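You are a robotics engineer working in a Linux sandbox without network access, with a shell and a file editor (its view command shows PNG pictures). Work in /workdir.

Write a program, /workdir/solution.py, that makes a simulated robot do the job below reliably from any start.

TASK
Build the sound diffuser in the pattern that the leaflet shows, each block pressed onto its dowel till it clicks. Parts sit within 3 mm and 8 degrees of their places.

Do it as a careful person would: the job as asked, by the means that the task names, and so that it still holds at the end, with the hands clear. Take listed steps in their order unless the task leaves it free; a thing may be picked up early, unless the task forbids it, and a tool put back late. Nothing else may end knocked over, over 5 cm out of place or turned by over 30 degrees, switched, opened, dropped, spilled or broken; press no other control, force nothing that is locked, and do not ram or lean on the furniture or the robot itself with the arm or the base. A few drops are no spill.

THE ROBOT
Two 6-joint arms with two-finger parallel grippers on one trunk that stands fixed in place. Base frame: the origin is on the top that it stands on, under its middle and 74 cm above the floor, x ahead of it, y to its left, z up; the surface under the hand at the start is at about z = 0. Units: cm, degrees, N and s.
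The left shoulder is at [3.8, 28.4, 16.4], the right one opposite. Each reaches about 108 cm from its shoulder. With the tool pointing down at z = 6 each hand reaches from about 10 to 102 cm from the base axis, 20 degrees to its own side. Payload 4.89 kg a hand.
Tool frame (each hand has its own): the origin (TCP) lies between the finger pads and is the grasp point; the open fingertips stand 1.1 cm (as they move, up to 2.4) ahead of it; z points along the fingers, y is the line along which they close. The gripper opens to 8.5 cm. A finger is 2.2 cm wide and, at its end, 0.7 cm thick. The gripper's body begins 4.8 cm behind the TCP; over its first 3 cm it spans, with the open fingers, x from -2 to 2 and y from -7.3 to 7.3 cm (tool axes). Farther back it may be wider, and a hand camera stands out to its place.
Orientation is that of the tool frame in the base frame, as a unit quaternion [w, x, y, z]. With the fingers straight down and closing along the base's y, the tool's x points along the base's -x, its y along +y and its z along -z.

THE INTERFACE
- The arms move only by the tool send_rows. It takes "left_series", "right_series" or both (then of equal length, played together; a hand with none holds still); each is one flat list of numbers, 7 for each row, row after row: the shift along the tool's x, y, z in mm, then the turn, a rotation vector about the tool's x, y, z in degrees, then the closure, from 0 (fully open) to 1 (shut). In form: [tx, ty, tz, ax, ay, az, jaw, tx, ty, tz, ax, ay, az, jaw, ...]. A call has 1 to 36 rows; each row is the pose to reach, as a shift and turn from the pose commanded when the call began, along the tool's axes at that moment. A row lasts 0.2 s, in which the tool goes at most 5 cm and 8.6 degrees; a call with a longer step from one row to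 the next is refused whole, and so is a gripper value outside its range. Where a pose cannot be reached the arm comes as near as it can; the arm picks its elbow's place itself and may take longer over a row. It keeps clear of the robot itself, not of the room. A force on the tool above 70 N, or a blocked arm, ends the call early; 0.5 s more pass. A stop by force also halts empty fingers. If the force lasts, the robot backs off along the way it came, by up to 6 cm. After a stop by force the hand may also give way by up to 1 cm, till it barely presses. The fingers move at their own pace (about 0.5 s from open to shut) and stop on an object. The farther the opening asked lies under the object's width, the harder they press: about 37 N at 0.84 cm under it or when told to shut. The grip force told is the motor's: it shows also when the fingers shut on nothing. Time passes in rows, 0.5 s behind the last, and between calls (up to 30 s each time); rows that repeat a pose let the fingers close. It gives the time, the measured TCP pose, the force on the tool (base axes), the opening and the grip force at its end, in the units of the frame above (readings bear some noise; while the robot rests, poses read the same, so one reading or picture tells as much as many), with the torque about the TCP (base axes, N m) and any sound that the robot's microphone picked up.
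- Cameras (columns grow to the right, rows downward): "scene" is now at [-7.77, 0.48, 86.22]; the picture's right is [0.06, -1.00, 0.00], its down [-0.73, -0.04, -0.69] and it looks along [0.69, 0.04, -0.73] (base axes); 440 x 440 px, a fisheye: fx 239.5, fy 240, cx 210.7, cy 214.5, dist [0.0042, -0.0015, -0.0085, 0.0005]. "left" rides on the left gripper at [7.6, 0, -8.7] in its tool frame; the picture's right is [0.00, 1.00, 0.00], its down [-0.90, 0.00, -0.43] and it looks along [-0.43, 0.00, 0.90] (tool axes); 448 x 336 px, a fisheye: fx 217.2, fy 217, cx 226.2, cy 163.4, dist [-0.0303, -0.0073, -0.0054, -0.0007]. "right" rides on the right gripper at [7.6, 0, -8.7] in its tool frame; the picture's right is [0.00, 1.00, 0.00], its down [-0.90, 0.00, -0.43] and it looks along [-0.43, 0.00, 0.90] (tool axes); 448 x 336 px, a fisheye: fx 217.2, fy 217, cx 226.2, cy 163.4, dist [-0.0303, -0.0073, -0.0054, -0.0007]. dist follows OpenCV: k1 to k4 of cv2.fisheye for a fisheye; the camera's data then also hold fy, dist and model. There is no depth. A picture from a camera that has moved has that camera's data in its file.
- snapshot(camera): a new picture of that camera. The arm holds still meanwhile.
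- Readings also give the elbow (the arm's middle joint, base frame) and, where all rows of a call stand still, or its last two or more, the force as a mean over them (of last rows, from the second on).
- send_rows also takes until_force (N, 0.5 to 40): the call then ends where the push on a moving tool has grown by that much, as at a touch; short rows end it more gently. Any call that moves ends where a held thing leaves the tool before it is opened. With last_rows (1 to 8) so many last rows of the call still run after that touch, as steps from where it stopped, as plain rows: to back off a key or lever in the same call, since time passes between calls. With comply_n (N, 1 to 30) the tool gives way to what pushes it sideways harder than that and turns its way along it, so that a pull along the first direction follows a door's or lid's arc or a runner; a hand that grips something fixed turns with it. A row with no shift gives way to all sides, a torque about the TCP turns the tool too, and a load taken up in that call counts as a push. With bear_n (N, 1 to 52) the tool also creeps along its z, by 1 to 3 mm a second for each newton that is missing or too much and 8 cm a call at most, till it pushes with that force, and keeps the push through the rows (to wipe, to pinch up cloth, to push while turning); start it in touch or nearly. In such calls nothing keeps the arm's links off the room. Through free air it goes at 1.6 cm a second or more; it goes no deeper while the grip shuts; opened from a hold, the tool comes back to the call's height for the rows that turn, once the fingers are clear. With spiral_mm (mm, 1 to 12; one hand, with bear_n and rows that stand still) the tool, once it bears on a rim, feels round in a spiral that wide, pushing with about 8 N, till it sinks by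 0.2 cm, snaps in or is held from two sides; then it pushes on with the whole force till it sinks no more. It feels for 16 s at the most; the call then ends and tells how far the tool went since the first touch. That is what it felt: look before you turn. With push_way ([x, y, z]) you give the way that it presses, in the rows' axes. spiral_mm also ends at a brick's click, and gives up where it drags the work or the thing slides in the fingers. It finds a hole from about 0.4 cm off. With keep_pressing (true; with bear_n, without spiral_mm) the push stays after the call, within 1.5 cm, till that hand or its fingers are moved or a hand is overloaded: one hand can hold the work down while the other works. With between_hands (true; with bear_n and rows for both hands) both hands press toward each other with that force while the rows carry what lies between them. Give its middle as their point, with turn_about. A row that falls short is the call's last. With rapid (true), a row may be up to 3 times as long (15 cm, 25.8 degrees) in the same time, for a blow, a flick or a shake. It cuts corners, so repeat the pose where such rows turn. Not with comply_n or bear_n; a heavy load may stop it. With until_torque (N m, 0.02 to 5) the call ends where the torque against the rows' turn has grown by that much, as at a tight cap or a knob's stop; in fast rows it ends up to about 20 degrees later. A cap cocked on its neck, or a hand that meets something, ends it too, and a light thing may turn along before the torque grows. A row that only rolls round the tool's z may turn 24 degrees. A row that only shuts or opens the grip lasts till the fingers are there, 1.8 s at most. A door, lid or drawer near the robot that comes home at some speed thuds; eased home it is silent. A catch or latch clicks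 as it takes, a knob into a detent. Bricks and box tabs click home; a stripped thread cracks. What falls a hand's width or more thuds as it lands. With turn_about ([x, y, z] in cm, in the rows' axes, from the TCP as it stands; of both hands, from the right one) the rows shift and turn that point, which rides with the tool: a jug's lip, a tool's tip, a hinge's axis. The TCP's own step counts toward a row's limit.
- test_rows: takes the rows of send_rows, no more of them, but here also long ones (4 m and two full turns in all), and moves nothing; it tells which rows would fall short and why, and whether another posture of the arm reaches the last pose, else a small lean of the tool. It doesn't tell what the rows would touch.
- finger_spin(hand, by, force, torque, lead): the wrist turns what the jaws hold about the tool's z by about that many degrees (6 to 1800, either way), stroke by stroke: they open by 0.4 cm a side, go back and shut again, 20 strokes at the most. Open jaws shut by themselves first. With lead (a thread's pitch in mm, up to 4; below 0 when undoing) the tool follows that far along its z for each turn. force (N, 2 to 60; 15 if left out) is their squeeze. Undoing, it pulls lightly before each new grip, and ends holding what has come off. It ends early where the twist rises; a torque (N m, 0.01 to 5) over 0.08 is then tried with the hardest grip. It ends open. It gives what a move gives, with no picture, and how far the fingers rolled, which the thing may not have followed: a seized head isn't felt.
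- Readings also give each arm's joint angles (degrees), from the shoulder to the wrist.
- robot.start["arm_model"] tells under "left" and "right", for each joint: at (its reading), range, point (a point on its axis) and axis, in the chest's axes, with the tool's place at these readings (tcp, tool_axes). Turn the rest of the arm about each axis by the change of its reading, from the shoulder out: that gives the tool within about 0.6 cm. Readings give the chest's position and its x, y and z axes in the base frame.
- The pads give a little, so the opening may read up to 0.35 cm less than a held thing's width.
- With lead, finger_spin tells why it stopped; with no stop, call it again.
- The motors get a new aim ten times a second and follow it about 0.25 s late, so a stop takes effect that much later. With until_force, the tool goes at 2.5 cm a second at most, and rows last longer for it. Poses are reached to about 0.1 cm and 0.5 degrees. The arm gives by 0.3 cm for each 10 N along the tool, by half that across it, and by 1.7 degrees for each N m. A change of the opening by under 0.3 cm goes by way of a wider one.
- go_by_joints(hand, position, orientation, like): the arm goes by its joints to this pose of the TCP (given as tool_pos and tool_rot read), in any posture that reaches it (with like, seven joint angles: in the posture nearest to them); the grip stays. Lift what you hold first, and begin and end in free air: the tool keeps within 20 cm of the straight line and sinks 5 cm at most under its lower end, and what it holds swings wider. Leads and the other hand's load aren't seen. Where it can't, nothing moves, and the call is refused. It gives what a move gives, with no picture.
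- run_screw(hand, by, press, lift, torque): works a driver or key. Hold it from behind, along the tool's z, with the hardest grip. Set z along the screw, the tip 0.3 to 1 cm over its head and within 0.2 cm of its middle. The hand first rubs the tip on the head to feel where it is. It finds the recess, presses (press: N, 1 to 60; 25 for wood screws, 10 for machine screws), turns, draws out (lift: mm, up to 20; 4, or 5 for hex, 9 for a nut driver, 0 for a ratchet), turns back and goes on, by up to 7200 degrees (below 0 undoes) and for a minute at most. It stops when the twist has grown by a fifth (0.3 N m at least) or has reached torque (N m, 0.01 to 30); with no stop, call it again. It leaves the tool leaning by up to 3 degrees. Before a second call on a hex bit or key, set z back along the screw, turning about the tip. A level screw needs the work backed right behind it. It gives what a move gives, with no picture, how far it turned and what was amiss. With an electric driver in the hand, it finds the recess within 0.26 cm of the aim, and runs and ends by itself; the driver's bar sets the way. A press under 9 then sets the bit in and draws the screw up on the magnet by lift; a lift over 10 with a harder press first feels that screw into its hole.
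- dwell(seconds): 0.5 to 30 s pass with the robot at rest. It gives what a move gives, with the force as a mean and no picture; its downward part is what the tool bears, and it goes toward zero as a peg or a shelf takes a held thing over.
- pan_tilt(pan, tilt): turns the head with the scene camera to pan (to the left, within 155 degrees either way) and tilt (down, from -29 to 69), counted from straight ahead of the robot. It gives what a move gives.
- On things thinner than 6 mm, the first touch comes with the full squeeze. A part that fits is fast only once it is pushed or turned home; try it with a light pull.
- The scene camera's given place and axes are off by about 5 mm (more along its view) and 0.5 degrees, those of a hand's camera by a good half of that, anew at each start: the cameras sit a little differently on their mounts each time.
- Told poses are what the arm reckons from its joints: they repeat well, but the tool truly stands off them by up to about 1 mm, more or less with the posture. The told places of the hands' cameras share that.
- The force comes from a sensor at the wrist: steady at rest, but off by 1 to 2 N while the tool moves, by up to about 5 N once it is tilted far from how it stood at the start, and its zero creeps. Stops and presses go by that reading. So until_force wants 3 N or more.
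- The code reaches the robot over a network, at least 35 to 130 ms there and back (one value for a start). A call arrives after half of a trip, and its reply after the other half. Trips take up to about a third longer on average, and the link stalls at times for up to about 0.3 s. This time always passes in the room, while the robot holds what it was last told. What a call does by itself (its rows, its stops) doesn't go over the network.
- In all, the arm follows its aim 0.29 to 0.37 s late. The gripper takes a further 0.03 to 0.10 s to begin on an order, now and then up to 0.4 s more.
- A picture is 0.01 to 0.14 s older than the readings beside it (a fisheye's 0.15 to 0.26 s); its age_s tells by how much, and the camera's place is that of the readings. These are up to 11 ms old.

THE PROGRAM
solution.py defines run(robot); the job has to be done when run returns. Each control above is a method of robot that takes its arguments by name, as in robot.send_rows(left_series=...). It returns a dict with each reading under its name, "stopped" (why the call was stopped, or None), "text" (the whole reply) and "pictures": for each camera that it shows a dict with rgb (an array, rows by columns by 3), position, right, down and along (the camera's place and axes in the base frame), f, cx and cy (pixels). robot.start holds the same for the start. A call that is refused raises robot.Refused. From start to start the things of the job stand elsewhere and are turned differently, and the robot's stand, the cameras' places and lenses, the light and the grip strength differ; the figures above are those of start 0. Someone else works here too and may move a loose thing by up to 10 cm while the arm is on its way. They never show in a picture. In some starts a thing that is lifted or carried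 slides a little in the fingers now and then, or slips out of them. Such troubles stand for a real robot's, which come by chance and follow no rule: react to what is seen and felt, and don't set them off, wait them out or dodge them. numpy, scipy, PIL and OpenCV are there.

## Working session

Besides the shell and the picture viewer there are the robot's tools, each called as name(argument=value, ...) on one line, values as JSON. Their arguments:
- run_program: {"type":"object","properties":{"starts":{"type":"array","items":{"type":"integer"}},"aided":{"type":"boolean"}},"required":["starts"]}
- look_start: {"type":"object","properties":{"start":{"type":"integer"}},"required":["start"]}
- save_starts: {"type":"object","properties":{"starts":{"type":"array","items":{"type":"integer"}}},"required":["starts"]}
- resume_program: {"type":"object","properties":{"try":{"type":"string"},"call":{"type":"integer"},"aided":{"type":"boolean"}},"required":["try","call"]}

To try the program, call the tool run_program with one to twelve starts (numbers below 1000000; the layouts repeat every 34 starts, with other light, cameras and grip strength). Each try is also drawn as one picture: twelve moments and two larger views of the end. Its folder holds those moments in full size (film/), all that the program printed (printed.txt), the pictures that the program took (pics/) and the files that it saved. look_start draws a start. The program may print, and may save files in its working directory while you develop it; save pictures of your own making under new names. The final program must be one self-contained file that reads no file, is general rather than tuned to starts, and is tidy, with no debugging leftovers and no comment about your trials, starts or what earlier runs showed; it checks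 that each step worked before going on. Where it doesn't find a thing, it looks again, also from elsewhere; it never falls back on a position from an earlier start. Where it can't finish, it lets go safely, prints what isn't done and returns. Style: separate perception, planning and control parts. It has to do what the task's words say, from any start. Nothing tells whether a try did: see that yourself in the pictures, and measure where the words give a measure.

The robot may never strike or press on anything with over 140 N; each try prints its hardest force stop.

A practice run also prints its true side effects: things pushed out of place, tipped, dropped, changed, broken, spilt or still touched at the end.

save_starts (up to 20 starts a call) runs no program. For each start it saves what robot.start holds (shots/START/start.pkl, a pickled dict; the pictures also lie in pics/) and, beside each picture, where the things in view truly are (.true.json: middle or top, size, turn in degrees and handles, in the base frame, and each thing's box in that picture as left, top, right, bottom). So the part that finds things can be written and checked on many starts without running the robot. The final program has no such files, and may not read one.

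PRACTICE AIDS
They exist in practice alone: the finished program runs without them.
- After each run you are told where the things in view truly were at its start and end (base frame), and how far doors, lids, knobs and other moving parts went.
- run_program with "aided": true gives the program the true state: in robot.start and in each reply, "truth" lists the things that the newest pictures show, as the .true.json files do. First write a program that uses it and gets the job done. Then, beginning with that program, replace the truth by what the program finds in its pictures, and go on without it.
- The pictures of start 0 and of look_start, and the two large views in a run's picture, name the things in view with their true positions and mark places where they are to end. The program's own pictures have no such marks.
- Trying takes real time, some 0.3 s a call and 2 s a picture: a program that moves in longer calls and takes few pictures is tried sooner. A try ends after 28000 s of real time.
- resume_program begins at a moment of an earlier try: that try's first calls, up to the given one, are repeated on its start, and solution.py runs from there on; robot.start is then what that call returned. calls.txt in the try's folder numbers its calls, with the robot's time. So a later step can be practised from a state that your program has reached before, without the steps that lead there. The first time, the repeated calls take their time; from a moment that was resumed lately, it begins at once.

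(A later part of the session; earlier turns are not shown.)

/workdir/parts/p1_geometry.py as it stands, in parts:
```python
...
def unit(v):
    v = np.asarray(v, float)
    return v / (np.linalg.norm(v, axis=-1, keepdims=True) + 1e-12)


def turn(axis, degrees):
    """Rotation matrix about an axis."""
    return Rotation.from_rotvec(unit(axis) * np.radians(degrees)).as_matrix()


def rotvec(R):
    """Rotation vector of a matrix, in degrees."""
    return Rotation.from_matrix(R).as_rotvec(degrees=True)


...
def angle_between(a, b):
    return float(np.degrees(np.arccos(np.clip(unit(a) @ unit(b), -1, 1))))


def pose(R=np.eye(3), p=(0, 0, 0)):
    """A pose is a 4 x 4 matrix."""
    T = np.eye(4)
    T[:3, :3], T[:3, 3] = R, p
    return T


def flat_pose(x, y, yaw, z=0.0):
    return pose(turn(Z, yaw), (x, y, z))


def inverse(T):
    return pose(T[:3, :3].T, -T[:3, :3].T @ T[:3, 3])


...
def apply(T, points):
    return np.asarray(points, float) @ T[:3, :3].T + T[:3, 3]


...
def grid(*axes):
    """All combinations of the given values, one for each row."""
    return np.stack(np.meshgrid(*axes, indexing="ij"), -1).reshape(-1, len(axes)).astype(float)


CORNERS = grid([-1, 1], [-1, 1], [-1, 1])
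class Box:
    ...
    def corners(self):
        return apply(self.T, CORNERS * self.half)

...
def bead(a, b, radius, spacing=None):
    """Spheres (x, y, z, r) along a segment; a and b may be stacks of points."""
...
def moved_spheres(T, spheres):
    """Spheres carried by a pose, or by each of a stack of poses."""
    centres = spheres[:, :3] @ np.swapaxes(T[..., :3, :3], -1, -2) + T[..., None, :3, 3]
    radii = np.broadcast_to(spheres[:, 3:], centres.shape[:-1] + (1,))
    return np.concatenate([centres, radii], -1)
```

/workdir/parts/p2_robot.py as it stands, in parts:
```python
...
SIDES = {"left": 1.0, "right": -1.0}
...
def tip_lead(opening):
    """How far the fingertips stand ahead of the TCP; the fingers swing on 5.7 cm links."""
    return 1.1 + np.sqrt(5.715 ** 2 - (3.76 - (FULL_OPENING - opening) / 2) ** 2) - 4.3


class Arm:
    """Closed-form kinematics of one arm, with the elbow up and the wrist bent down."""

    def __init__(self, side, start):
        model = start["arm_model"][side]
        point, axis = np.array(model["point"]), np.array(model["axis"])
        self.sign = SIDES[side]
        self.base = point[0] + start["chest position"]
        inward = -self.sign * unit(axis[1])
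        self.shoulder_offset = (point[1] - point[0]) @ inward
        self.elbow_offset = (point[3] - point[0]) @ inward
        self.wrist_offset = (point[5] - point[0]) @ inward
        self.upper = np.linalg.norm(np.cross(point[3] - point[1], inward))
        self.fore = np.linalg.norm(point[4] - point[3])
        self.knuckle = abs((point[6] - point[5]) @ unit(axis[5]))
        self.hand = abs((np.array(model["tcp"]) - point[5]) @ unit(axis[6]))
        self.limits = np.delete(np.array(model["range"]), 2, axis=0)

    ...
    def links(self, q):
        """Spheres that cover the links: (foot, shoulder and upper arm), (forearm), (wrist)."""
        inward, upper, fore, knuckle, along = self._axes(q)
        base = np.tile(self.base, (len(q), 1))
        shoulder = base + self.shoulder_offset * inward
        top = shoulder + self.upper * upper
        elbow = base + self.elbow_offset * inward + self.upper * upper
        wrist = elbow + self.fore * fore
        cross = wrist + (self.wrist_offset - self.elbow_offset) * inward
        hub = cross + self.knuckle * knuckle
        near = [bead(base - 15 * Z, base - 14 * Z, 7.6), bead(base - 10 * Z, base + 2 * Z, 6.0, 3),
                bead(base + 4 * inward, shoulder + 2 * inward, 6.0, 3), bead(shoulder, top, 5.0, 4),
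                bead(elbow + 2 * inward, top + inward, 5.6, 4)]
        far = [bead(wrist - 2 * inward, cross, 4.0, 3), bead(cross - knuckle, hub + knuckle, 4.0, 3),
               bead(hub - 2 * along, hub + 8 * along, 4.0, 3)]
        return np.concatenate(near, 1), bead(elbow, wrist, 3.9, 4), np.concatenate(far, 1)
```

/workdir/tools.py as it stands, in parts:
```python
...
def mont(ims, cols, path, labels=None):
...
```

View /workdir/v/a.png

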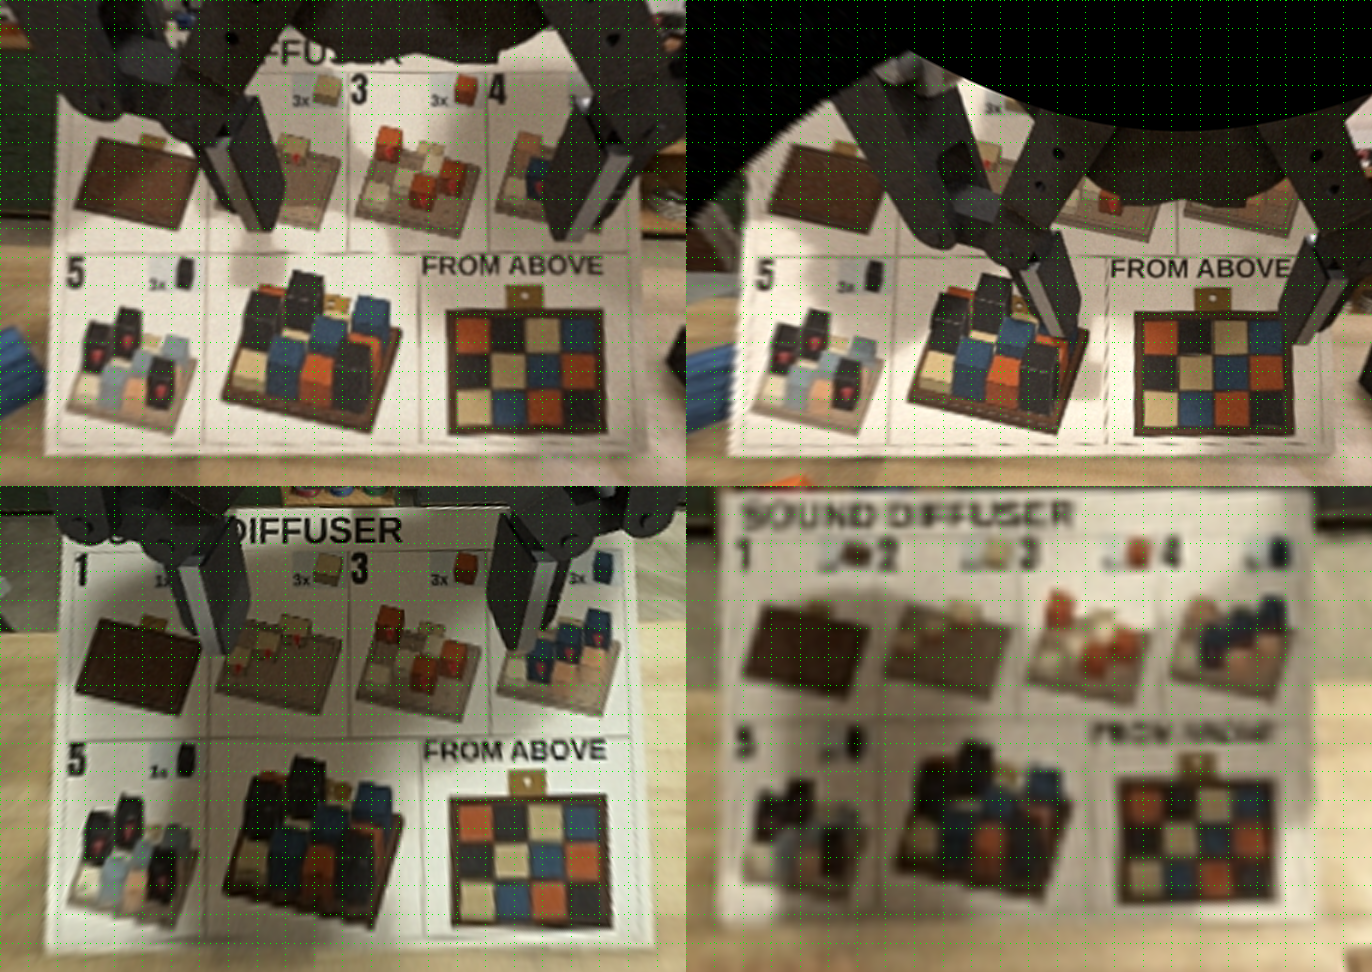

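```bash
cd /workdir; python3 - <<'EOF'
s=open('parts/p2_robot.py').read()
s=s.replace('''class Arm:
''','''@functools.lru_cache(maxsize=None)
def gripper_spheres(opening):
    """Spheres that cover the gripper and its camera, in the tool frame: (pads), (all else)."""
    half, tip = opening / 2, tip_lead(opening)
    crank = (5.5 + 0.1 * opening, -5.7 - 0.3 * opening)
    pads, rest = [], [bead((0, 0, -13.5), (0, 0, -16), 4.0), bead((4.5, 0, -11.5), (6.5, 0, -10.7), 0.9),
                      [(8.15, 0, -9.9, 2.0)]]
    for s in (-1, 1):
        for x in (-0.7, 0, 0.7):
            pads.append(bead((x, s * (half + 0.4), tip - 0.4), (x, s * (half + 0.55), tip - 3.6), 0.42, 0.8))
        for x in (-1, 1):
            rest.append(bead((0.6 * x, s * (half + 1.0), tip - 4.4), (0.6 * x, s * (half + 2.1), tip - 5.0), 0.85, 1.3))
            rest.append(bead((0.6 * x, s * (half + 2.1), tip - 6.2), (0.6 * x, s * crank[0], crank[1]), 0.9, 1.5))
            rest.append(bead((1.3 * x, s * (half + 0.7), tip - 4.7), (1.3 * x, s * 1.3, -7.6), 0.7, 1.5))
        rest.append([(0, s * 1.0, -6.3, 1.5), (0, s * 2.4, -8.2, 1.9), (0, s * 4.5, -8.2, 1.2)])
    ring = np.radians(np.arange(0, 360, 45))
    rest.append(np.stack([2.5 * np.cos(ring), 2.5 * np.sin(ring), 0 * ring - 11, 0 * ring + 1.5], -1))
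    return np.concatenate(pads), np.concatenate(rest)


MAST = np.concatenate([bead((0, 0, 1), (0, 0, 6), 5.3), bead((-3, 0, 13), (4, 0, 13), 3.8),
                       bead((0, 0, 18), (-8, 0, 78), 2.2, 3.0)])


class Arm:
''')
s=s.replace("bead(base + 4 * inward, shoulder + 2 * inward, 6.0, 3), bead(shoulder, top, 5.0, 4),\n                bead(elbow + 2 * inward, top + inward, 5.6, 4)]","bead(base + 4 * inward, shoulder + 2.5 * inward, 6.2, 3), bead(shoulder, top, 5.2, 4),\n                bead(elbow + inward, top + 1.5 * inward, 6.2, 4)]")
s=s.replace("far = [bead(wrist - 2 * inward, cross, 4.0, 3), bead(cross - knuckle, hub + knuckle, 4.0, 3),\n               bead(hub - 2 * along, hub + 8 * along, 4.0, 3)]","far = [bead(wrist - 2 * inward, cross, 4.3, 3), bead(cross - 2 * knuckle, hub, 4.3, 3),\n               bead(hub - 2 * along, hub + 8 * along, 4.3, 3)]")
s=s.rstrip()+'''

    def spheres(self, T, opening):
        """Spheres that cover the whole arm with its tool at T."""
        links = [part[0] for part in self.links(self.inverse(T)[0])]
        return np.concatenate(links + [moved_spheres(T, part) for part in gripper_spheres(round(opening, 1))])


'''
open('parts/p2_robot.py','w').write(s)
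EOF
cat > parts/p0_head.py <<'EOF'
"""Builds the sound diffuser: twelve blocks go onto the dowels of the frame, as the leaflet shows.

Parts: geometry, the robot's model, the world model, perception, planning, control, and the job itself.
Units are cm, degrees and N, in the base frame.
"""
import functools
from dataclasses import dataclass

import cv2
import numpy as np
from scipy import ndimage
from scipy.spatial.transform import Rotation

EOF
cat > parts/p3_world.py <<'EOF'
# ======================================================================================
# The things of the job
# ======================================================================================
WIDTH = 4.5
HEIGHTS = {"cream": 3.0, "orange": 5.5, "blue": 8.0, "black": 10.5}  # in the order of the leaflet's steps
COLOURS = list(HEIGHTS)
EACH = 3  # blocks of each colour
CELLS = [(row, column) for row in range(3) for column in range(4)]  # row 0 lies at the hanger
PITCH, PLATE_TOP, RIM_TOP, DOWEL_TOP, DOWEL_RADIUS = 4.7, 2.0, 2.6, 3.2, 0.4
FRAME_SIZE = (21.2, 16.5, RIM_TOP)
HANGER = Box(pose(p=(0, 9.8, 1.0)), (4.8, 3.1, 2.0))  # in the frame's own axes
BOARD_SIZE = (31.0, 28.0, 1.1)
SHEET_SIZE, SHEET_SLOPE = (42.0, 31.2), 58.0
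CHART_AT, CHART_PITCH = (13.0, 5.9), 2.5  # the view from above, on the sheet
DESK_WIDTH = 117.0


def block_size(colour):
    return WIDTH, WIDTH, HEIGHTS[colour]


def cell_offset(cell):
    """Place of a cell from the middle of the grid, in pitches."""
    return np.array([cell[1] - 1.5, 1.0 - cell[0]])


def seat(cell, colour):
    """Pose of a block that sits home on its dowel, in the frame's own axes."""
    return pose(p=(*PITCH * cell_offset(cell), PLATE_TOP + HEIGHTS[colour] / 2))


class Block(Box):
    """A loose block. Once `ends_known`, its hole lies at its own -z end."""

    def __init__(self, colour, T, views=()):
        super().__init__(T, block_size(colour))
        self.colour, self.views = colour, list(views)
        self.ends_known = False

    def turn_ends(self):
        self.T = self.T @ pose(turn(X, 180))

    def turns_left(self):
        """Quarter turns that bring the hole down: 0 standing, 1 lying, 2 on its head."""
        return int(np.round(angle_between(self.T[:3, 2], Z) / 90))


class World:
    def __init__(self):
        self.frame = None  # pose of the middle of the dowel grid; +y points to the hanger
        self.sheet = None  # pose of the middle of the leaflet's lower edge; z is the sheet's normal
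        self.desk = None  # y of the desk's right and left edges
        self.boards, self.loose = [], []
        self.pattern, self.placed = {}, {}  # cell: colour

    def placed_boxes(self, frame=None):
        frame = self.frame if frame is None else frame
        return [Box(frame @ seat(cell, colour), block_size(colour)) for cell, colour in self.placed.items()]

    def frame_boxes(self):
        if self.frame is None:
            return []
        inside = (3 * PITCH + 2 * DOWEL_RADIUS, 2 * PITCH + 2 * DOWEL_RADIUS, DOWEL_TOP)
        return [Box(self.frame @ pose(p=(0, 0, RIM_TOP / 2)), FRAME_SIZE),
                Box(self.frame @ HANGER.T, 2 * HANGER.half),
                Box(self.frame @ pose(p=(0, 0, DOWEL_TOP / 2)), inside)]

    def leaflet_boxes(self):
        """The leaning sheet, and the stand behind it."""
        if self.sheet is None:
            return []
        width, length = SHEET_SIZE
        upright = self.sheet @ pose(turn(X, -SHEET_SLOPE))
        return [Box(self.sheet @ pose(p=(0, length / 2, -0.5)), (width, length, 1.0)),
                Box(upright @ pose(p=(0, 12.5, 4)), (width, 15, 8)), Box(upright @ pose(p=(0, 16.5, 9)), (width, 8, 18))]

    def screens(self, but=None):
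        """What may hide something from a camera."""
        placed = self.placed_boxes() if self.frame is not None else []
        return [block for block in self.loose if block is not but] + placed + self.leaflet_boxes()[:1]


EOF
cat > parts/p4a_views.py <<'EOF'
# ======================================================================================
# Perception: pictures, colours and edges
# ======================================================================================
def soft(x, width):
    """A soft test for x > 0."""
    return 0.5 + 0.5 * np.tanh(x / (2 * width))


def tones(rgb):
    """Log ratios green / red and blue / green, and log brightness; shade changes only the last."""
    log = np.log(rgb + 4)
    return log[..., 1] - log[..., 0], log[..., 2] - log[..., 1], np.log(rgb.mean(-1) + 4)


LOOKS = {  # how much a pixel looks like each material, from its tones relative to those of the desk
    "cream": lambda u, v, l: soft(u - 0.35 * v + 0.08 * l - 0.025, 0.012) * soft(0.15 - v, 0.025) * soft(l + 0.6, 0.1),
    "orange": lambda u, v, l: soft(-u - 0.35 * v - 0.36, 0.04) * soft(-v - 0.05, 0.04) * soft(-u - 0.17, 0.03),
    "blue": lambda u, v, l: soft(u - 0.23, 0.04) * soft(v - 0.33, 0.05) * soft(0.3 - l, 0.1),
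    "black": lambda u, v, l: soft(v + 0.5 * u - 0.25 * l - 0.33, 0.035) * soft(0.62 - u - v, 0.05) * soft(-0.25 - l, 0.1),
    "desk": lambda u, v, l: soft(0.05 - np.abs(u - 0.3 * v), 0.01) * soft(0.14 - np.abs(v), 0.03) * soft(l + 1, 0.1),
    "board": lambda u, v, l: soft(0.3 * v - u - 0.045, 0.012) * soft(u + 0.2, 0.02) * soft(0.14 - np.abs(v), 0.03),
    "paper": lambda u, v, l: soft(v - 0.14, 0.025) * soft(0.45 - v, 0.03) * soft(l + 0.55, 0.12),
    "brass": lambda u, v, l: soft(u - v - 0.25, 0.05) * soft(u + 0.22, 0.04),
}


class Lens:
    """What is learnt about one camera: how it sits on its mount, and the desk's hue in its pictures."""

    def __init__(self):
        self.error = np.zeros(6)  # shift (cm) and turn (radians), in the camera's axes
        self.hue = (-0.19, -0.34)

    def learn_hue(self, views):
        spots = grid(np.arange(8, 70, 1.5), np.arange(-50, 50, 1.5), [0])
        u, v, _ = tones(np.concatenate([view.sample(view.smooth, spots)[view.sees(spots)] for view in views]))
        wood = (u > -0.42) & (u < -0.03) & (v > -0.55) & (v < -0.15)
        desk = wood & (np.abs(u - np.percentile(u[wood], 68)) < 0.03)
        self.hue = (float(np.median(u[desk])), float(np.median(v[desk])))


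class View:
    """One fisheye picture, with the places where the robot itself is in the way."""

    def __init__(self, picture, lens, robot_spheres):
        self.lens = lens
        self.rgb = np.asarray(picture["rgb"], np.float32)
        self.smooth = cv2.GaussianBlur(self.rgb, (0, 0), 0.8)
        self._position = np.array(picture["position"], float)
        self._axes = np.array([picture["right"], picture["down"], picture["along"]], float)
        self._focal = np.array([picture["f"], picture.get("fy", picture["f"])])
        self._middle = np.array([picture["cx"], picture["cy"]])
        self._dist = np.array(picture["dist"], float)
        self._mounted, self._looks = (None,), {}
        self.free_range = self._free_range(robot_spheres)

    def _mount(self):
        error = self.lens.error
        if self._mounted[0] is not error:
            axes = Rotation.from_rotvec(error[3:]).as_matrix().T @ self._axes
            self._mounted = error, self._position + error[:3] @ self._axes, axes
        return self._mounted

    @property
    def eye(self):
        return self._mount()[1]

    @property
    def axes(self):
        return self._mount()[2]

    def project(self, points):
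        q = (points - self.eye) @ self.axes.T
        radius = np.hypot(q[..., 0], q[..., 1]) + 1e-9
        angle = np.arctan2(radius, q[..., 2])
        a, k = np.minimum(angle, 1.4) ** 2, self._dist
        bent = angle * (1 + a * (k[0] + a * (k[1] + a * (k[2] + a * k[3]))))
        return q[..., :2] * (bent / radius)[..., None] * self._focal + self._middle

    def _free_range(self, spheres):
        """For each pixel, how far the camera sees before it meets the robot; 0 outside the lens circle."""
        height, width = self.rgb.shape[:2]
        free = np.zeros((height, width), np.float32)
        cv2.circle(free, tuple(int(c) for c in self._middle), int(0.96 * self._focal[0]), 1e3, -1)
        free[[0, 1, -2, -1]], free[:, [0, 1, -2, -1]] = 0, 0
        offsets = spheres[:, :3] - self.eye
        distance = np.linalg.norm(offsets, axis=1)
        ahead = (distance > 1.3 * spheres[:, 3]) & (offsets @ self.axes[2] > 0.1 * distance)
        robot = np.full_like(free, 1e3)
        pixels = self.project(spheres[:, :3])
        for i in sorted(np.flatnonzero(ahead), key=lambda i: -distance[i]):
            size = 1.1 * self._focal[0] * np.arcsin(spheres[i, 3] / distance[i]) + 2
            cv2.circle(robot, tuple(int(c) for c in pixels[i]), int(size), float(distance[i] - spheres[i, 3]), -1)
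        return np.minimum(free, robot)

    @staticmethod
    def lookup(image, pixels, how=cv2.INTER_LINEAR):
        flat = pixels.reshape(-1, 2).astype(np.float32)
        padded = np.concatenate([flat, np.zeros((1024 - len(flat) % 1024, 2), np.float32)]).reshape(-1, 1024, 2)
        values = cv2.remap(image, padded, None, how).reshape((-1,) + image.shape[2:])
        return values[:len(flat)].reshape(pixels.shape[:-1] + image.shape[2:])

    def sample(self, image, points):
        return self.lookup(image, self.project(points))

    def sees(self, points, screens=(), pixels=None):
        pixels = self.project(points) if pixels is None else pixels
        seen = self.lookup(self.free_range, pixels, cv2.INTER_NEAREST) > np.linalg.norm(points - self.eye, axis=-1)
        for box in screens:
            seen &= ~box.hides(self.eye, points, 0.15)
        return seen

    def relative_tones(self):
        u, v, l = tones(self.smooth)
        u, v = u - self.lens.hue[0], v - self.lens.hue[1]
        wood = (self.free_range > 100) & (u > -0.2) & (u < 0.05) & (np.abs(v) < 0.12)
        level = np.percentile((l - 3 * np.minimum(u, 0))[wood], 55) if wood.sum() > 2000 else 4.9
        return u, v, l - np.float32(level)

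    def looks(self, material):
        """Picture of how much each pixel looks like a material, from 0 to 1."""
        key = material, self.lens.hue
        if key not in self._looks:
            if material == "dowel":
                light = np.log(self.rgb[..., 1] + 10)
                spot = cv2.GaussianBlur(light, (0, 0), 1.2) - np.log(cv2.medianBlur(self.rgb[..., 1].astype(np.uint8), 15) + 10.0)
                self._looks[key] = np.clip(spot / 0.35, 0, 1).astype(np.float32)
            else:
                self._looks[key] = LOOKS[material](*self.relative_tones()).astype(np.float32)
        return self._looks[key]


def agreement(views, material, points, screens=(), doubt=0.5):
    """How much points look like a material, as a mean over the views that see them; and in how many views."""
    total, count = np.zeros(points.shape[:-1]), np.zeros(points.shape[:-1])
    for view in views:
        pixels = view.project(points)
        rays = unit(points - view.eye)
        weight = view.sees(points, screens, pixels) * np.clip(-2.5 * rays[..., 2] - 0.9, 0.05, 1)
        total += weight * view.lookup(view.looks(material), pixels)
        count += weight
    return total / (count + doubt), count


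def best_views(views, point, screens, most):
    """The nearest views that show a point."""
    around = point + 1.5 * CORNERS
    seeing = [view for view in views if view.sees(around, screens).mean() > 0.4]
    return sorted(seeing, key=lambda view: np.linalg.norm(view.eye - point))[:most]


def screens_between(screens, eye, centre, radius):
    """Those of the screens that stand near the line of sight."""
    line = eye + np.linspace(0, 1, 24)[:, None] * (centre - eye)
    return [box for box in screens if box.distance(line).min() < radius]


@dataclass
class Outline:
    """Points on the edges of a rigid thing, each with the normals of the two faces that meet there."""
    points: np.ndarray
    first: np.ndarray
    second: np.ndarray

    @staticmethod
    def of_box(box, spacing, top_only=False):
        rows = []
        for along in range(2 if top_only else 3):
            a, b = (1 - along, 2) if along < 2 else (0, 1)
            n = max(2, int(round(2 * box.half[along] / spacing)))
            for s, t, share in grid([-1, 1], [1] if top_only else [-1, 1], (np.arange(n) + 0.5) / n):
                first, second = s * np.eye(3)[a], t * np.eye(3)[b]
                rows.append(((first + second + 0.9 * (2 * share - 1) * np.eye(3)[along]) * box.half, first, second))
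        points, first, second = (np.array(column) for column in zip(*rows))
        return Outline(apply(box.T, points), first @ box.T[:3, :3].T, second @ box.T[:3, :3].T)

    @staticmethod
    def of_dowel(cell):
        around = np.radians(np.arange(0, 360, 30))
        out = np.stack([np.cos(around), np.sin(around), 0 * around], -1)
        return Outline((*PITCH * cell_offset(cell), DOWEL_TOP) + DOWEL_RADIUS * out, out, np.tile(Z, (len(out), 1)))

    def sight(self, T, eye):
        """Points, lines of sight, the way across each edge, and the two face normals, for one pose or many."""
        back = np.swapaxes(T[..., :3, :3], -1, -2)
        points, first, second = self.points @ back + T[..., None, :3, 3], self.first @ back, self.second @ back
        rays = unit(points - eye)
        facing = -(rays * first).sum(-1), -(rays * second).sum(-1)
        across = unit(facing[0][..., None] * second - facing[1][..., None] * first)
        return points, across, (first, second), facing


@functools.lru_cache(maxsize=None)
def block_outline(colour, spacing):
    return Outline.of_box(Box(np.eye(4), block_size(colour)), spacing)


def counted_faces(colour, normals, facing):
    """Faces that show their colour: the pale blocks differ from the desk only where lit from above."""
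    return [(f > 0) & ((n[..., 2] > 0.7) | (colour != "cream")) for n, f in zip(normals, facing)]


def silhouette_score(views, colour, poses, screens):
    """For each pose, by how much more the inside of a block's outline has its colour than the outside."""
    outline = block_outline(colour, 2.3)
    total, count = np.zeros(len(poses)), np.zeros(len(poses))
    for view in views:
        points, across, normals, facing = outline.sight(poses, view.eye)
        first, second = counted_faces(colour, normals, facing)
        which, edge = np.nonzero(first ^ second)
        points, outward = points[which, edge], across[which, edge] * np.where(first[which, edge], 0.55, -0.55)[:, None]
        near = screens_between(screens, view.eye, poses[0, :3, 3], 7)
        seen = view.sees(points, near)
        looks = view.looks(colour)
        step = view.sample(looks, points - outward) - 0.8 * view.sample(looks, points + outward)
        total += np.bincount(which, seen * step, len(poses))
        count += np.bincount(which, seen, len(poses))
    return total / (count + 3)


def match_edges(view, outline, T, reach, screens, colour):
    """Looks across each visible edge for the step in the picture; gives points, ways across, offsets and trust."""
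    points, across, normals, facing = outline.sight(T, view.eye)
    most, least = np.maximum(*facing), np.minimum(*facing)
    rim = least < 0
    usable = (most > 0.12) & (rim | (least > 0.2))
    if colour == "dowel":
        usable &= facing[0] < 0.15
    usable[usable] = view.sees(points[usable], screens)
    points, rim = points[usable], rim[usable]
    across = across[usable] * np.where(facing[0] > facing[1], 1, -1)[usable, None]
    pixel = np.linalg.norm(points - view.eye, axis=1) / 217
    if not len(points):
        return points, across, pixel, pixel, pixel
    n = int(np.ceil(2 * max(reach / pixel.mean(), 1.5))) + 4
    steps = np.arange(-n, n + 1) / 2
    pixels = view.project(points[:, None] + (steps * pixel[:, None])[..., None] * across[:, None])
    rgb = view.lookup(view.smooth, pixels)
    mean = ndimage.uniform_filter1d(rgb, 9, axis=1) + 12
    change = (rgb[:, 3:] - rgb[:, :-3]) / (mean[:, 3:] + mean[:, :-3]) * 2
    light = change.mean(-1)
    plain = np.linalg.norm(rgb[:, 3:] - rgb[:, :-3], axis=-1)
    strength = np.sqrt(light ** 2 + 3 * ((change - light[..., None]) ** 2).sum(-1))
    middles = (steps[3:] + steps[:-3]) / 2
    merit = strength / (strength + 0.12) * np.exp(-0.5 * (middles / (0.4 * n)) ** 2)
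    if colour == "dowel":
        merit *= light < 0
    elif colour in ("orange", "blue", "black"):
        looks = view.lookup(view.looks(colour), pixels)
        inner = ndimage.shift(looks, (0, 3), order=0, mode="nearest")[:, :-3]
        outer = ndimage.shift(looks, (0, -3), order=0, mode="nearest")[:, 3:]
        merit *= 0.25 + inner * np.where(rim[:, None], 1 - 0.7 * outer, outer)
    peak = np.zeros_like(plain, bool)
    peak[:, 1:-1] = (plain[:, 1:-1] >= plain[:, :-2]) & (plain[:, 1:-1] > plain[:, 2:])
    best = np.clip((merit * peak).argmax(1), 1, len(middles) - 2)
    rows = np.arange(len(points))
    before, at, after = (plain[rows, best + k] for k in (-1, 0, 1))
    fine = np.clip(0.5 * (after - before) / np.maximum(2 * at - before - after, 1e-6), -1, 1)
    offset = (middles[best] + fine / 2) * pixel
    found = (merit * peak)[rows, best] > 0
    return points, across, offset, found * soft(strength[rows, best] - 0.045, 0.012) * soft(at - 4, 1), pixel


@dataclass
class Fit:
    T: np.ndarray
    support: float  # share of the visible edge points that lie on an edge in the pictures
    count: int


def fit_pose(views, parts, T, freedom, reaches, screens=(), calibrate=False):
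    """Moves a model till its edges lie on those in the pictures.

    parts lists (outline, colour); freedom says how far the pose may stray along (cm) and about (degrees) its own
    axes; screens is a list of boxes or gives one for a pose. With calibrate, the cameras' mounts are fitted too.
    """
    lenses = list({id(view.lens): view.lens for view in views}.values()) if calibrate else []
    spread = np.concatenate([freedom[:3], np.radians(freedom[3:])] + [[0.3] * 3 + [0.006] * 3] * len(lenses))
    start, support, count = T, 0.0, 0
    radius = max(np.linalg.norm(outline.points, axis=1).max() for outline, _ in parts) + 1
    for reach in reaches:
        boxes = screens(T) if callable(screens) else screens
        rows = []
        for view in views:
            near = screens_between(boxes, view.eye, T[:3, 3], radius)
            for outline, colour in parts:
                points, across, offset, trust, pixel = match_edges(view, outline, T, reach, near, colour)
                J = np.zeros((len(points), len(spread)))
                J[:, :3], J[:, 3:6] = across @ T[:3, :3], np.cross(points - T[:3, 3], across) @ T[:3, :3]
                if calibrate:
                    k = 6 + 6 * lenses.index(view.lens)
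                    J[:, k:k + 3], J[:, k + 3:k + 6] = -across @ view.axes.T, -np.cross(points - view.eye, across) @ view.axes.T
                rows.append(np.column_stack([J, offset, trust, pixel]))
        rows = np.concatenate(rows) if rows else np.zeros((0, 1))
        if len(rows) < 6:
            return Fit(T, 0.0, len(rows))
        J, (offset, trust, pixel) = rows[:, :-3], rows[:, -3:].T
        D = inverse(start) @ T
        strayed = np.concatenate([D[:3, 3], np.radians(rotvec(D[:3, :3]))] + [lens.error for lens in lenses])
        step = np.zeros(len(spread))
        for scale in (0.6, 0.35, 0.2, 0.2):
            misfit = (offset - J @ step) / np.maximum(scale * reach, 0.6 * pixel)
            weight = trust / (1 + misfit ** 2) / (0.04 + 0.8 * pixel) ** 2
            step = np.linalg.solve(J.T @ (weight[:, None] * J) + np.diag(spread ** -2.0),
                                   J.T @ (weight * offset) - strayed / spread ** 2)
        T = T @ pose(Rotation.from_rotvec(step[3:6]).as_matrix(), step[:3])
        for k, lens in enumerate(lenses):
            lens.error = lens.error + step[6 + 6 * k:12 + 6 * k]
        support, count = float(np.mean(trust * (np.abs(offset - J @ step) < 0.05 + 0.7 * pixel))), len(rows)
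    return Fit(T, support, count)


EOF
cat > parts/p4b_finders.py <<'EOF'
# ======================================================================================
# Perception: finding the things
# ======================================================================================
FLAT = (30, 30, 1e-3, 1e-3, 1e-3, 30)  # freedom of a thing that stands flat on the desk
LOOSE = (3, 3, 2, 25, 25, 25)


def plane(xs, ys, z):
    return grid(xs, ys, [z]).reshape(len(xs), len(ys), 3)


def frame_parts(world):
    parts = [(Outline.of_box(Box(pose(p=(0, 0, RIM_TOP / 2)), FRAME_SIZE), 1.2, top_only=True), None)]
    for colour in COLOURS:
        boxes = [Box(seat(cell, c), block_size(c)) for cell, c in world.placed.items() if c == colour]
        if boxes:
            parts.append((join([Outline.of_box(box, 0.7, top_only=True) for box in boxes]), colour))
    free = [Outline.of_dowel(cell) for cell in CELLS if cell not in world.placed]
    return parts + ([(join(free), "dowel")] if free else [])


def join(outlines):
    return Outline(*(np.concatenate([getattr(o, name) for o in outlines]) for name in ("points", "first", "second")))


class Shrunk(Box):
    """A box that doesn't hide its own edges."""

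    def hides(self, eye, points, grow=0.0):
        return super().hides(eye, points + 0.35 * unit(eye - points), -0.03)


def fit_frame(views, world, T, reaches, others=(), calibrate=False):
    def screens(frame):
        return [Shrunk(box.T, 2 * box.half) for box in world.placed_boxes(frame)] + world.loose + list(others)

    return fit_pose(views, frame_parts(world), T, FLAT, reaches, screens, calibrate)


def search_frame(views, world, xs=(5, 62), ys=(-42, 42)):
    """Finds the frame by its dowels and the blocks that already sit on it."""
    step = 0.3
    xs, ys = np.arange(xs[0] - 10, xs[1] + 10, step), np.arange(ys[0] - 10, ys[1] + 10, step)
    maps = {None: ndimage.gaussian_filter(ndimage.maximum_filter(
        agreement(views, "dowel", plane(xs, ys, DOWEL_TOP - 0.1))[0], 2), 0.7)}
    maps[None] -= ndimage.uniform_filter(maps[None], 9)
    for colour in set(world.placed.values()):
        top = agreement(views, colour, plane(xs, ys, PLATE_TOP + HEIGHTS[colour]))[0]
        maps[colour] = ndimage.uniform_filter(top, 15) - 0.5 * ndimage.uniform_filter(top, 25)
    border, found = int(10 / step), []
    for yaw in np.arange(0, 360 if world.placed else 180, 2.0):
        score = 0
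        for cell in CELLS:
            i, j = border + np.round(turn(Z, yaw)[:2, :2] @ cell_offset(cell) * PITCH / step).astype(int)
            score = score + maps[world.placed.get(cell)][i:i + len(xs) - 2 * border, j:j + len(ys) - 2 * border]
        i, j = np.unravel_index(score.argmax(), score.shape)
        found.append((score[i, j], xs[border + i], ys[border + j], yaw))
    T = flat_pose(*max(found)[1:])
    near = best_views(views, T[:3, 3] + 3 * Z, [], 8)
    fit = fit_frame(near, world, T, (0.6, 0.5, 0.4, 0.3))
    if not world.placed and hanger_lead(views, fit.T, world.loose) < 0:
        fit.T = fit.T @ flat_pose(0, 0, 180)
    return fit


def hanger_lead(views, frame, screens):
    """By how much more the frame's +y side shows the brass hanger than its other side."""
    spots = apply(HANGER.T, grid([-1.7, -1, 1, 1.7], [-0.7, 0, 0.7], [0.5]))
    sides = [agreement(views, "brass", apply(frame @ flat_pose(0, 0, yaw), spots), screens)[0].mean() for yaw in (0, 180)]
    return sides[0] - sides[1]


def sheet_pose(x, y, yaw):
    return flat_pose(x, y, yaw - 90) @ pose(turn(X, SHEET_SLOPE))


def search_sheet(views):
    """Finds the leaflet: white within its margins, dark at the chart, and no paper round it."""
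    width, length = SHEET_SIZE
    side, rising = width / 2, np.linspace(1, length - 1, 8)
    white = np.concatenate([grid([-side + 0.8, side - 0.8], rising, [0]), grid(np.linspace(-19, 19, 9), [0.7, 13.6], [0])])
    dark = np.concatenate([grid([-side - 1.2, side + 1.2], rising[:4], [0]), grid(np.linspace(-19, 19, 9), [-1.2], [0]),
                           grid(CHART_AT[0] + np.array([-4, 0, 4]), CHART_AT[1] + np.array([-3, 0, 3]), [0])])
    best = np.array([55.0, 0.0, 0.0])
    for steps, counts in (((1.5, 1.5, 5), (10, 26, 3)), ((0.4, 0.4, 1), (4, 4, 4))):
        trials = best + grid(*[step * np.arange(-n, n + 1) for step, n in zip(steps, counts)])
        poses = np.array([sheet_pose(0, 0, yaw) for yaw in np.unique(trials[:, 2])])
        turned = poses[np.unique(trials[:, 2], return_inverse=True)[1], :3, :3]
        points = np.concatenate([white, dark]) @ np.swapaxes(turned, 1, 2) + (trials * (1, 1, 0))[:, None]
        paper = agreement(views, "paper", points)[0]
        score = paper[:, :len(white)].mean(1) - paper[:, len(white):].mean(1)
        best = trials[score.argmax()]
    return sheet_pose(*best) if score.max() > 0.3 else None


def read_chart(view, sheet, screens):
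    """The pattern from the leaflet's view from above, or None where this picture leaves a doubt."""
    middles = np.array([(*CHART_PITCH * cell_offset(cell), 0) for cell in CELLS])
    half = CHART_PITCH * np.array([2, 1.5]) + 0.6
    border = np.concatenate([grid(np.linspace(-0.9, 0.9, 8) * half[0], [-half[1], half[1]], [0]),
                             grid([-half[0], half[0]], np.linspace(-0.9, 0.9, 6) * half[1], [0])])
    outward = 0.4 * np.sign(border) * np.isclose(np.abs(border), (*half, 1))
    places = grid(CHART_AT[0] + np.arange(-1.6, 1.7, 0.15), CHART_AT[1] + np.arange(-1.6, 1.7, 0.15), [0])[:, None]

    def colours(points):
        return view.sample(view.smooth, apply(sheet, points))

    contrast = tones(colours(places + border + outward))[2] - tones(colours(places + border - outward))[2]
    place = places[np.minimum(contrast, 1).mean(1).argmax()]
    patches = place + middles[:, None] + grid([-0.5, 0, 0.5], [-0.5, 0, 0.5], [0])
    if np.minimum(contrast, 1).mean(1).max() < 0.6 or view.sees(apply(sheet, patches), screens).mean(1).min() < 1:
        return None
    paper = np.median(colours(place + border + 1.5 * outward), 0)
    u, v, l = (a - b for a, b in zip(tones(np.median(colours(patches), 1)), tones(paper)))
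    names = np.where(u < -0.3, "orange", np.where(u + v > 0.3, "blue", np.where(l > np.median(l[np.abs(u) < 0.15]), "cream", "black")))
    if any((names == colour).sum() != EACH for colour in COLOURS) or l[names == "cream"].min() < l[names == "black"].max() + 0.2:
        return None
    hanger = grid([-0.8, 0.8], half[1] + np.array([0.5, 1.1]), [0])
    upper, lower = (tones(colours(place + way * hanger))[1].mean() for way in (1, -1))
    return dict(zip(CELLS, (str(name) for name in (names if upper < lower else names[::-1]))))


def search_desk(views):
    """y of the desk's right and left edges."""
    ys = np.arange(-90, 90, 0.5)
    points = plane(np.arange(10, 70, 1.5), ys, 0)
    wood = np.median(agreement(views, "desk", points, doubt=0.05)[0] + agreement(views, "board", points, doubt=0.05)[0], 0)
    inside = np.clip(wood, 0, 0.7) - 0.35
    span = int(DESK_WIDTH / 0.5)
    first = int(np.convolve(inside, np.ones(span), "valid").argmax())
    return ys[first], ys[first] + DESK_WIDTH


def search_boards(views, world):
    xs, ys = np.arange(0, 75, 0.5), np.arange(-75, 75, 0.5)
    points = plane(xs, ys, BOARD_SIZE[2])
    evidence = agreement(views, "board", points)[0] - agreement(views, "desk", points)[0]
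    evidence[(world.frame_boxes()[0].distance(points) < 0.5) | (points[..., 1] < world.desk[0])] = -0.5
    local, boards = plane(np.arange(-24, 24.1, 0.5), np.arange(-24, 24.1, 0.5), 0), []
    for _ in range(2):
        found = []
        for yaw in np.arange(-90, 90, 3.0):
            kernel = Box(flat_pose(0, 0, yaw), (*BOARD_SIZE[:2], 9)).distance(local) < 0
            score = cv2.filter2D(evidence, -1, kernel / kernel.sum(), borderType=cv2.BORDER_CONSTANT)
            i, j = np.unravel_index(score.argmax(), score.shape)
            found.append((score[i, j], xs[i], ys[j], yaw))
        if max(found)[0] > 0.15:
            boards.append(Box(flat_pose(*max(found)[1:], BOARD_SIZE[2] / 2), BOARD_SIZE))
            evidence[boards[-1].distance(points) < 1] = -0.5
    return boards


@functools.lru_cache(maxsize=None)
def resting_turns(colour):
    """Ways in which a block may stand, lie or lean."""
    turns = [turn(Z, yaw) for yaw in range(0, 90, 10)]
    turns += [turn(Z, way) @ turn(X, 18) @ turn(Z, yaw) for way in range(0, 360, 45) for yaw in range(0, 90, 22)]
    turns += [turn(Z, yaw) @ turn(X, pitch) @ turn(Z, roll) for yaw in range(0, 180, 12)
              for pitch, roll in ((90, 0), (90, 18), (90, -18), (74, 0), (106, 0), (56, 0), (124, 0))]
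    return np.array(turns)


def settled(colour, T):
    """A fitted pose with +z upward; level where the block is level, as fits are a little off."""
    R = T[:3, :3] if T[2, 2] >= 0 else T[:3, :3] @ turn(X, 180)
    return level(pose(R, T[:3, 3]))


def level(T):
    R = T[:3, :3]
    up = R[:, np.abs(R[2]).argmax()]
    up = up * np.sign(up[2])
    lean = angle_between(up, Z)
    return pose(turn(np.cross(up, Z), lean) @ R, T[:3, 3]) if 1e-3 < lean < 3.5 else T


def block_fill(views, colour, T, screens):
    """Share of a block's visible faces that has its colour."""
    normals = np.repeat(np.concatenate([np.eye(3), -np.eye(3)]), 8, axis=0)
    spots = np.where(normals != 0, normals, np.tile(0.6 * CORNERS, (6, 1))) * np.array(block_size(colour)) / 2
    points, normals = apply(T, spots), normals @ T[:3, :3].T
    total, count = 0.0, 1.0
    for view in views:
        facing = -(unit(points - view.eye) * normals).sum(-1)
        weight = counted_faces(colour, [normals], [facing - 0.2])[0] * facing * view.sees(points, screens)
        total, count = total + weight @ view.sample(view.looks(colour), points), count + weight.sum()
    return total / count


def fit_block(views, colour, T, screens, freedom=LOOSE, reaches=(1.0, 0.7, 0.5, 0.35, 0.25), spacing=1.1):
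    fit = fit_pose(views, [(block_outline(colour, spacing), colour)], T, freedom, reaches, screens)
    fit.support *= min(1.0, block_fill(views, colour, fit.T, screens) / 0.6) * min(1.0, fit.count / 16)
    return fit


def locate_block(views, colour, point, screens):
    """The best pose for a block of this colour round a point."""
    views = best_views(views, point, screens, 7)
    if not views:
        return Fit(np.eye(4), 0.0, 0), views
    turns = resting_turns(colour)
    rise = np.abs(turns[:, 2]) @ (np.array(block_size(colour)) / 2)
    floor = max(0.0, point[2] - 3.6)
    poses = np.tile(np.eye(4), (len(turns), 1, 1))
    poses[:, :3, :3], poses[:, :2, 3], poses[:, 2, 3] = turns, point[:2], rise + floor + 0.4
    scores = np.zeros(len(poses))
    for step, keep in ((1.3, 40), (0.6, 14), (0.3, 6)):
        moves = np.concatenate([grid([-step, 0, step], [-step, 0, step], [0]), grid([0], [0], [-0.5, 0.6])])
        trials = np.repeat(poses[:, None], len(moves), 1)
        trials[..., :3, 3] += moves
        scores = silhouette_score(views[:5], colour, trials.reshape(-1, 4, 4), screens).reshape(len(poses), -1)
        order = np.argsort(-scores.max(1))[:keep]
        poses, scores = trials[order, scores.argmax(1)[order]], scores.max(1)[order]
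        if scores[0] < 0.12:
            return Fit(poses[0], 0.0, 0), views
    if colour == "cream":
        poses = np.concatenate([poses, [flat_pose(*poses[0, :2, 3], yaw, floor + 2) for yaw in (0, 30, 60)]])
    fit = max((fit_block(views, colour, T, screens) for T in poses), key=lambda fit: fit.support)
    return fit_block(views, colour, fit.T, screens, reaches=(0.4, 0.25), spacing=0.7), views


def search_blocks(views, world, colour, solid, least=0.42, region=((3, 76), (-74, 74))):
    """Blocks of one colour besides those that the world knows, best first; solid lists the robot's fixed spheres."""
    xs, ys = (np.arange(*span, 0.75) for span in region)
    known = world.screens() + world.leaflet_boxes()[1:]
    peaks = []
    for z in (3.5, 6.0, 8.5, 11.0, 13.5) if world.placed else (3.5,):
        points = plane(xs, ys, z)
        if z > 4:
            i, j = (np.flatnonzero(np.abs(axis - c) < 14) for axis, c in zip((xs, ys), world.frame[:2, 3]))
            if not (len(i) and len(j)):
                break
            points = points[np.ix_(i, j)]
        filled = agreement(views, colour, points, world.leaflet_boxes()[:1])[0]
        score = ndimage.uniform_filter(filled, 4) - (0.6 * ndimage.uniform_filter(filled, 14) if colour == "cream" else 0)
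        score = ndimage.gaussian_filter(score, 1.2)
        for box in known:
            score[box.distance(points) < 0.8] = 0
        if world.desk:
            score[(points[..., 1] < world.desk[0] + 1) | (points[..., 1] > world.desk[1] + 5)] = 0
        for i, j in zip(*np.nonzero((score == ndimage.maximum_filter(score, 5)) & (score > (0.15 if colour == "cream" else 0.3)))):
            if (np.linalg.norm(solid[:, :3] - points[i, j], axis=1) > solid[:, 3] + 1).all():
                peaks.append((score[i, j] - 0.01 * z, *points[i, j]))
    found = []
    for _, *point in sorted(peaks, reverse=True)[:9]:
        others = [block for _, block in found]
        if any(block.distance(np.array(point)) < 0.8 for block in others):
            continue
        fit, used = locate_block(views, colour, np.array(point), world.screens() + others)
        block = Block(colour, settled(colour, fit.T), used)
        core = apply(block.T, 0.5 * CORNERS * block.half)
        if fit.support > least and block.corners()[:, 2].min() > -0.9 and all(box.distance(core).min() > 0 for box in known + others):
            found.append((fit.support, block))
    return sorted(found, key=lambda pair: -pair[0])


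EOF
cat > mk.sh <<'EOF'
cat parts/p0_head.py parts/p1_geometry.py parts/p2_robot.py parts/p3_world.py parts/p4a_views.py parts/p4b_finders.py $(ls parts/p5*.py parts/p6*.py parts/p7*.py 2>/dev/null) > core.py
EOF
sh mk.sh
cat > off.py <<'EOF'
from core import *; import tools, pickle, time, sys
def tpose(r,side):
    w,x,y,z=r[side+'_tool_rot']; return pose(Rotation.from_quat([x,y,z,w]).as_matrix(),r[side+'_tool_pos'])
def load(path,st=None):
    S=pickle.load(open(path+'/shots.pkl','rb')); st=st or tools.start(0)
    arms={s:Arm(s,st) for s in SIDES}; lenses={c:Lens() for c in ('left','right','scene')}; V=[]
    for s in S:
        r=s['reading']; sp=np.concatenate([MAST]+[arms[k].spheres(tpose(r,k),r[k+'_grip_width']) for k in SIDES])
        v=View(s['pic'],lenses[s['cam']],sp); v.tag=s['tag']; v.cam=s['cam']; v.reading=r; V.append(v)
    for c,l in lenses.items():
        vs=[v for v in V if v.cam==c and v.tag in('survey','scene','scan')]
        if vs: l.learn_hue(vs)
    return V,lenses,arms
def draw(im,v,box,col=(0,255,0),s=1,off=(0,0)):
    C=box.corners()
    for i in range(8):
        for j in range(i):
            if bin(i^j).count('1')==1:
                p=(v.project(C[i]+np.linspace(0,1,6)[:,None]*(C[j]-C[i]))-off+.5)*s-.5
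                cv2.polylines(im,[(p*16).astype(np.int32)],False,col,1,cv2.LINE_AA,4)
    return im
EOF
python3 -c "
from off import *
V,L,A=load('runs/008_start25'); print([l.hue for l in L.values()])
ims=[]
for k in (4,7):
    v=V[k]; im=v.rgb.astype(np.uint8).copy(); im[v.free_range<100,0]+=60; ims.append(im)
    ims.append((255*np.dstack([v.looks('orange')+v.looks('cream'),v.looks('black')*.6+v.looks('cream'),v.looks('blue')]).clip(0,1)).astype(np.uint8))
    ims.append((255*np.dstack([v.looks('board'),v.looks('desk'),v.looks('paper')])).astype(np.uint8))
    ims.append((255*np.dstack([v.looks('brass'),v.looks('dowel'),v.looks('dowel')])).astype(np.uint8))
tools.mont(ims,4,'v/a.png')
"
```

```text
[(-0.1592721939086914, -0.27675938606262207), (-0.19973015785217285, -0.3178083896636963), (-0.17225980758666992, -0.3204953670501709)]
```

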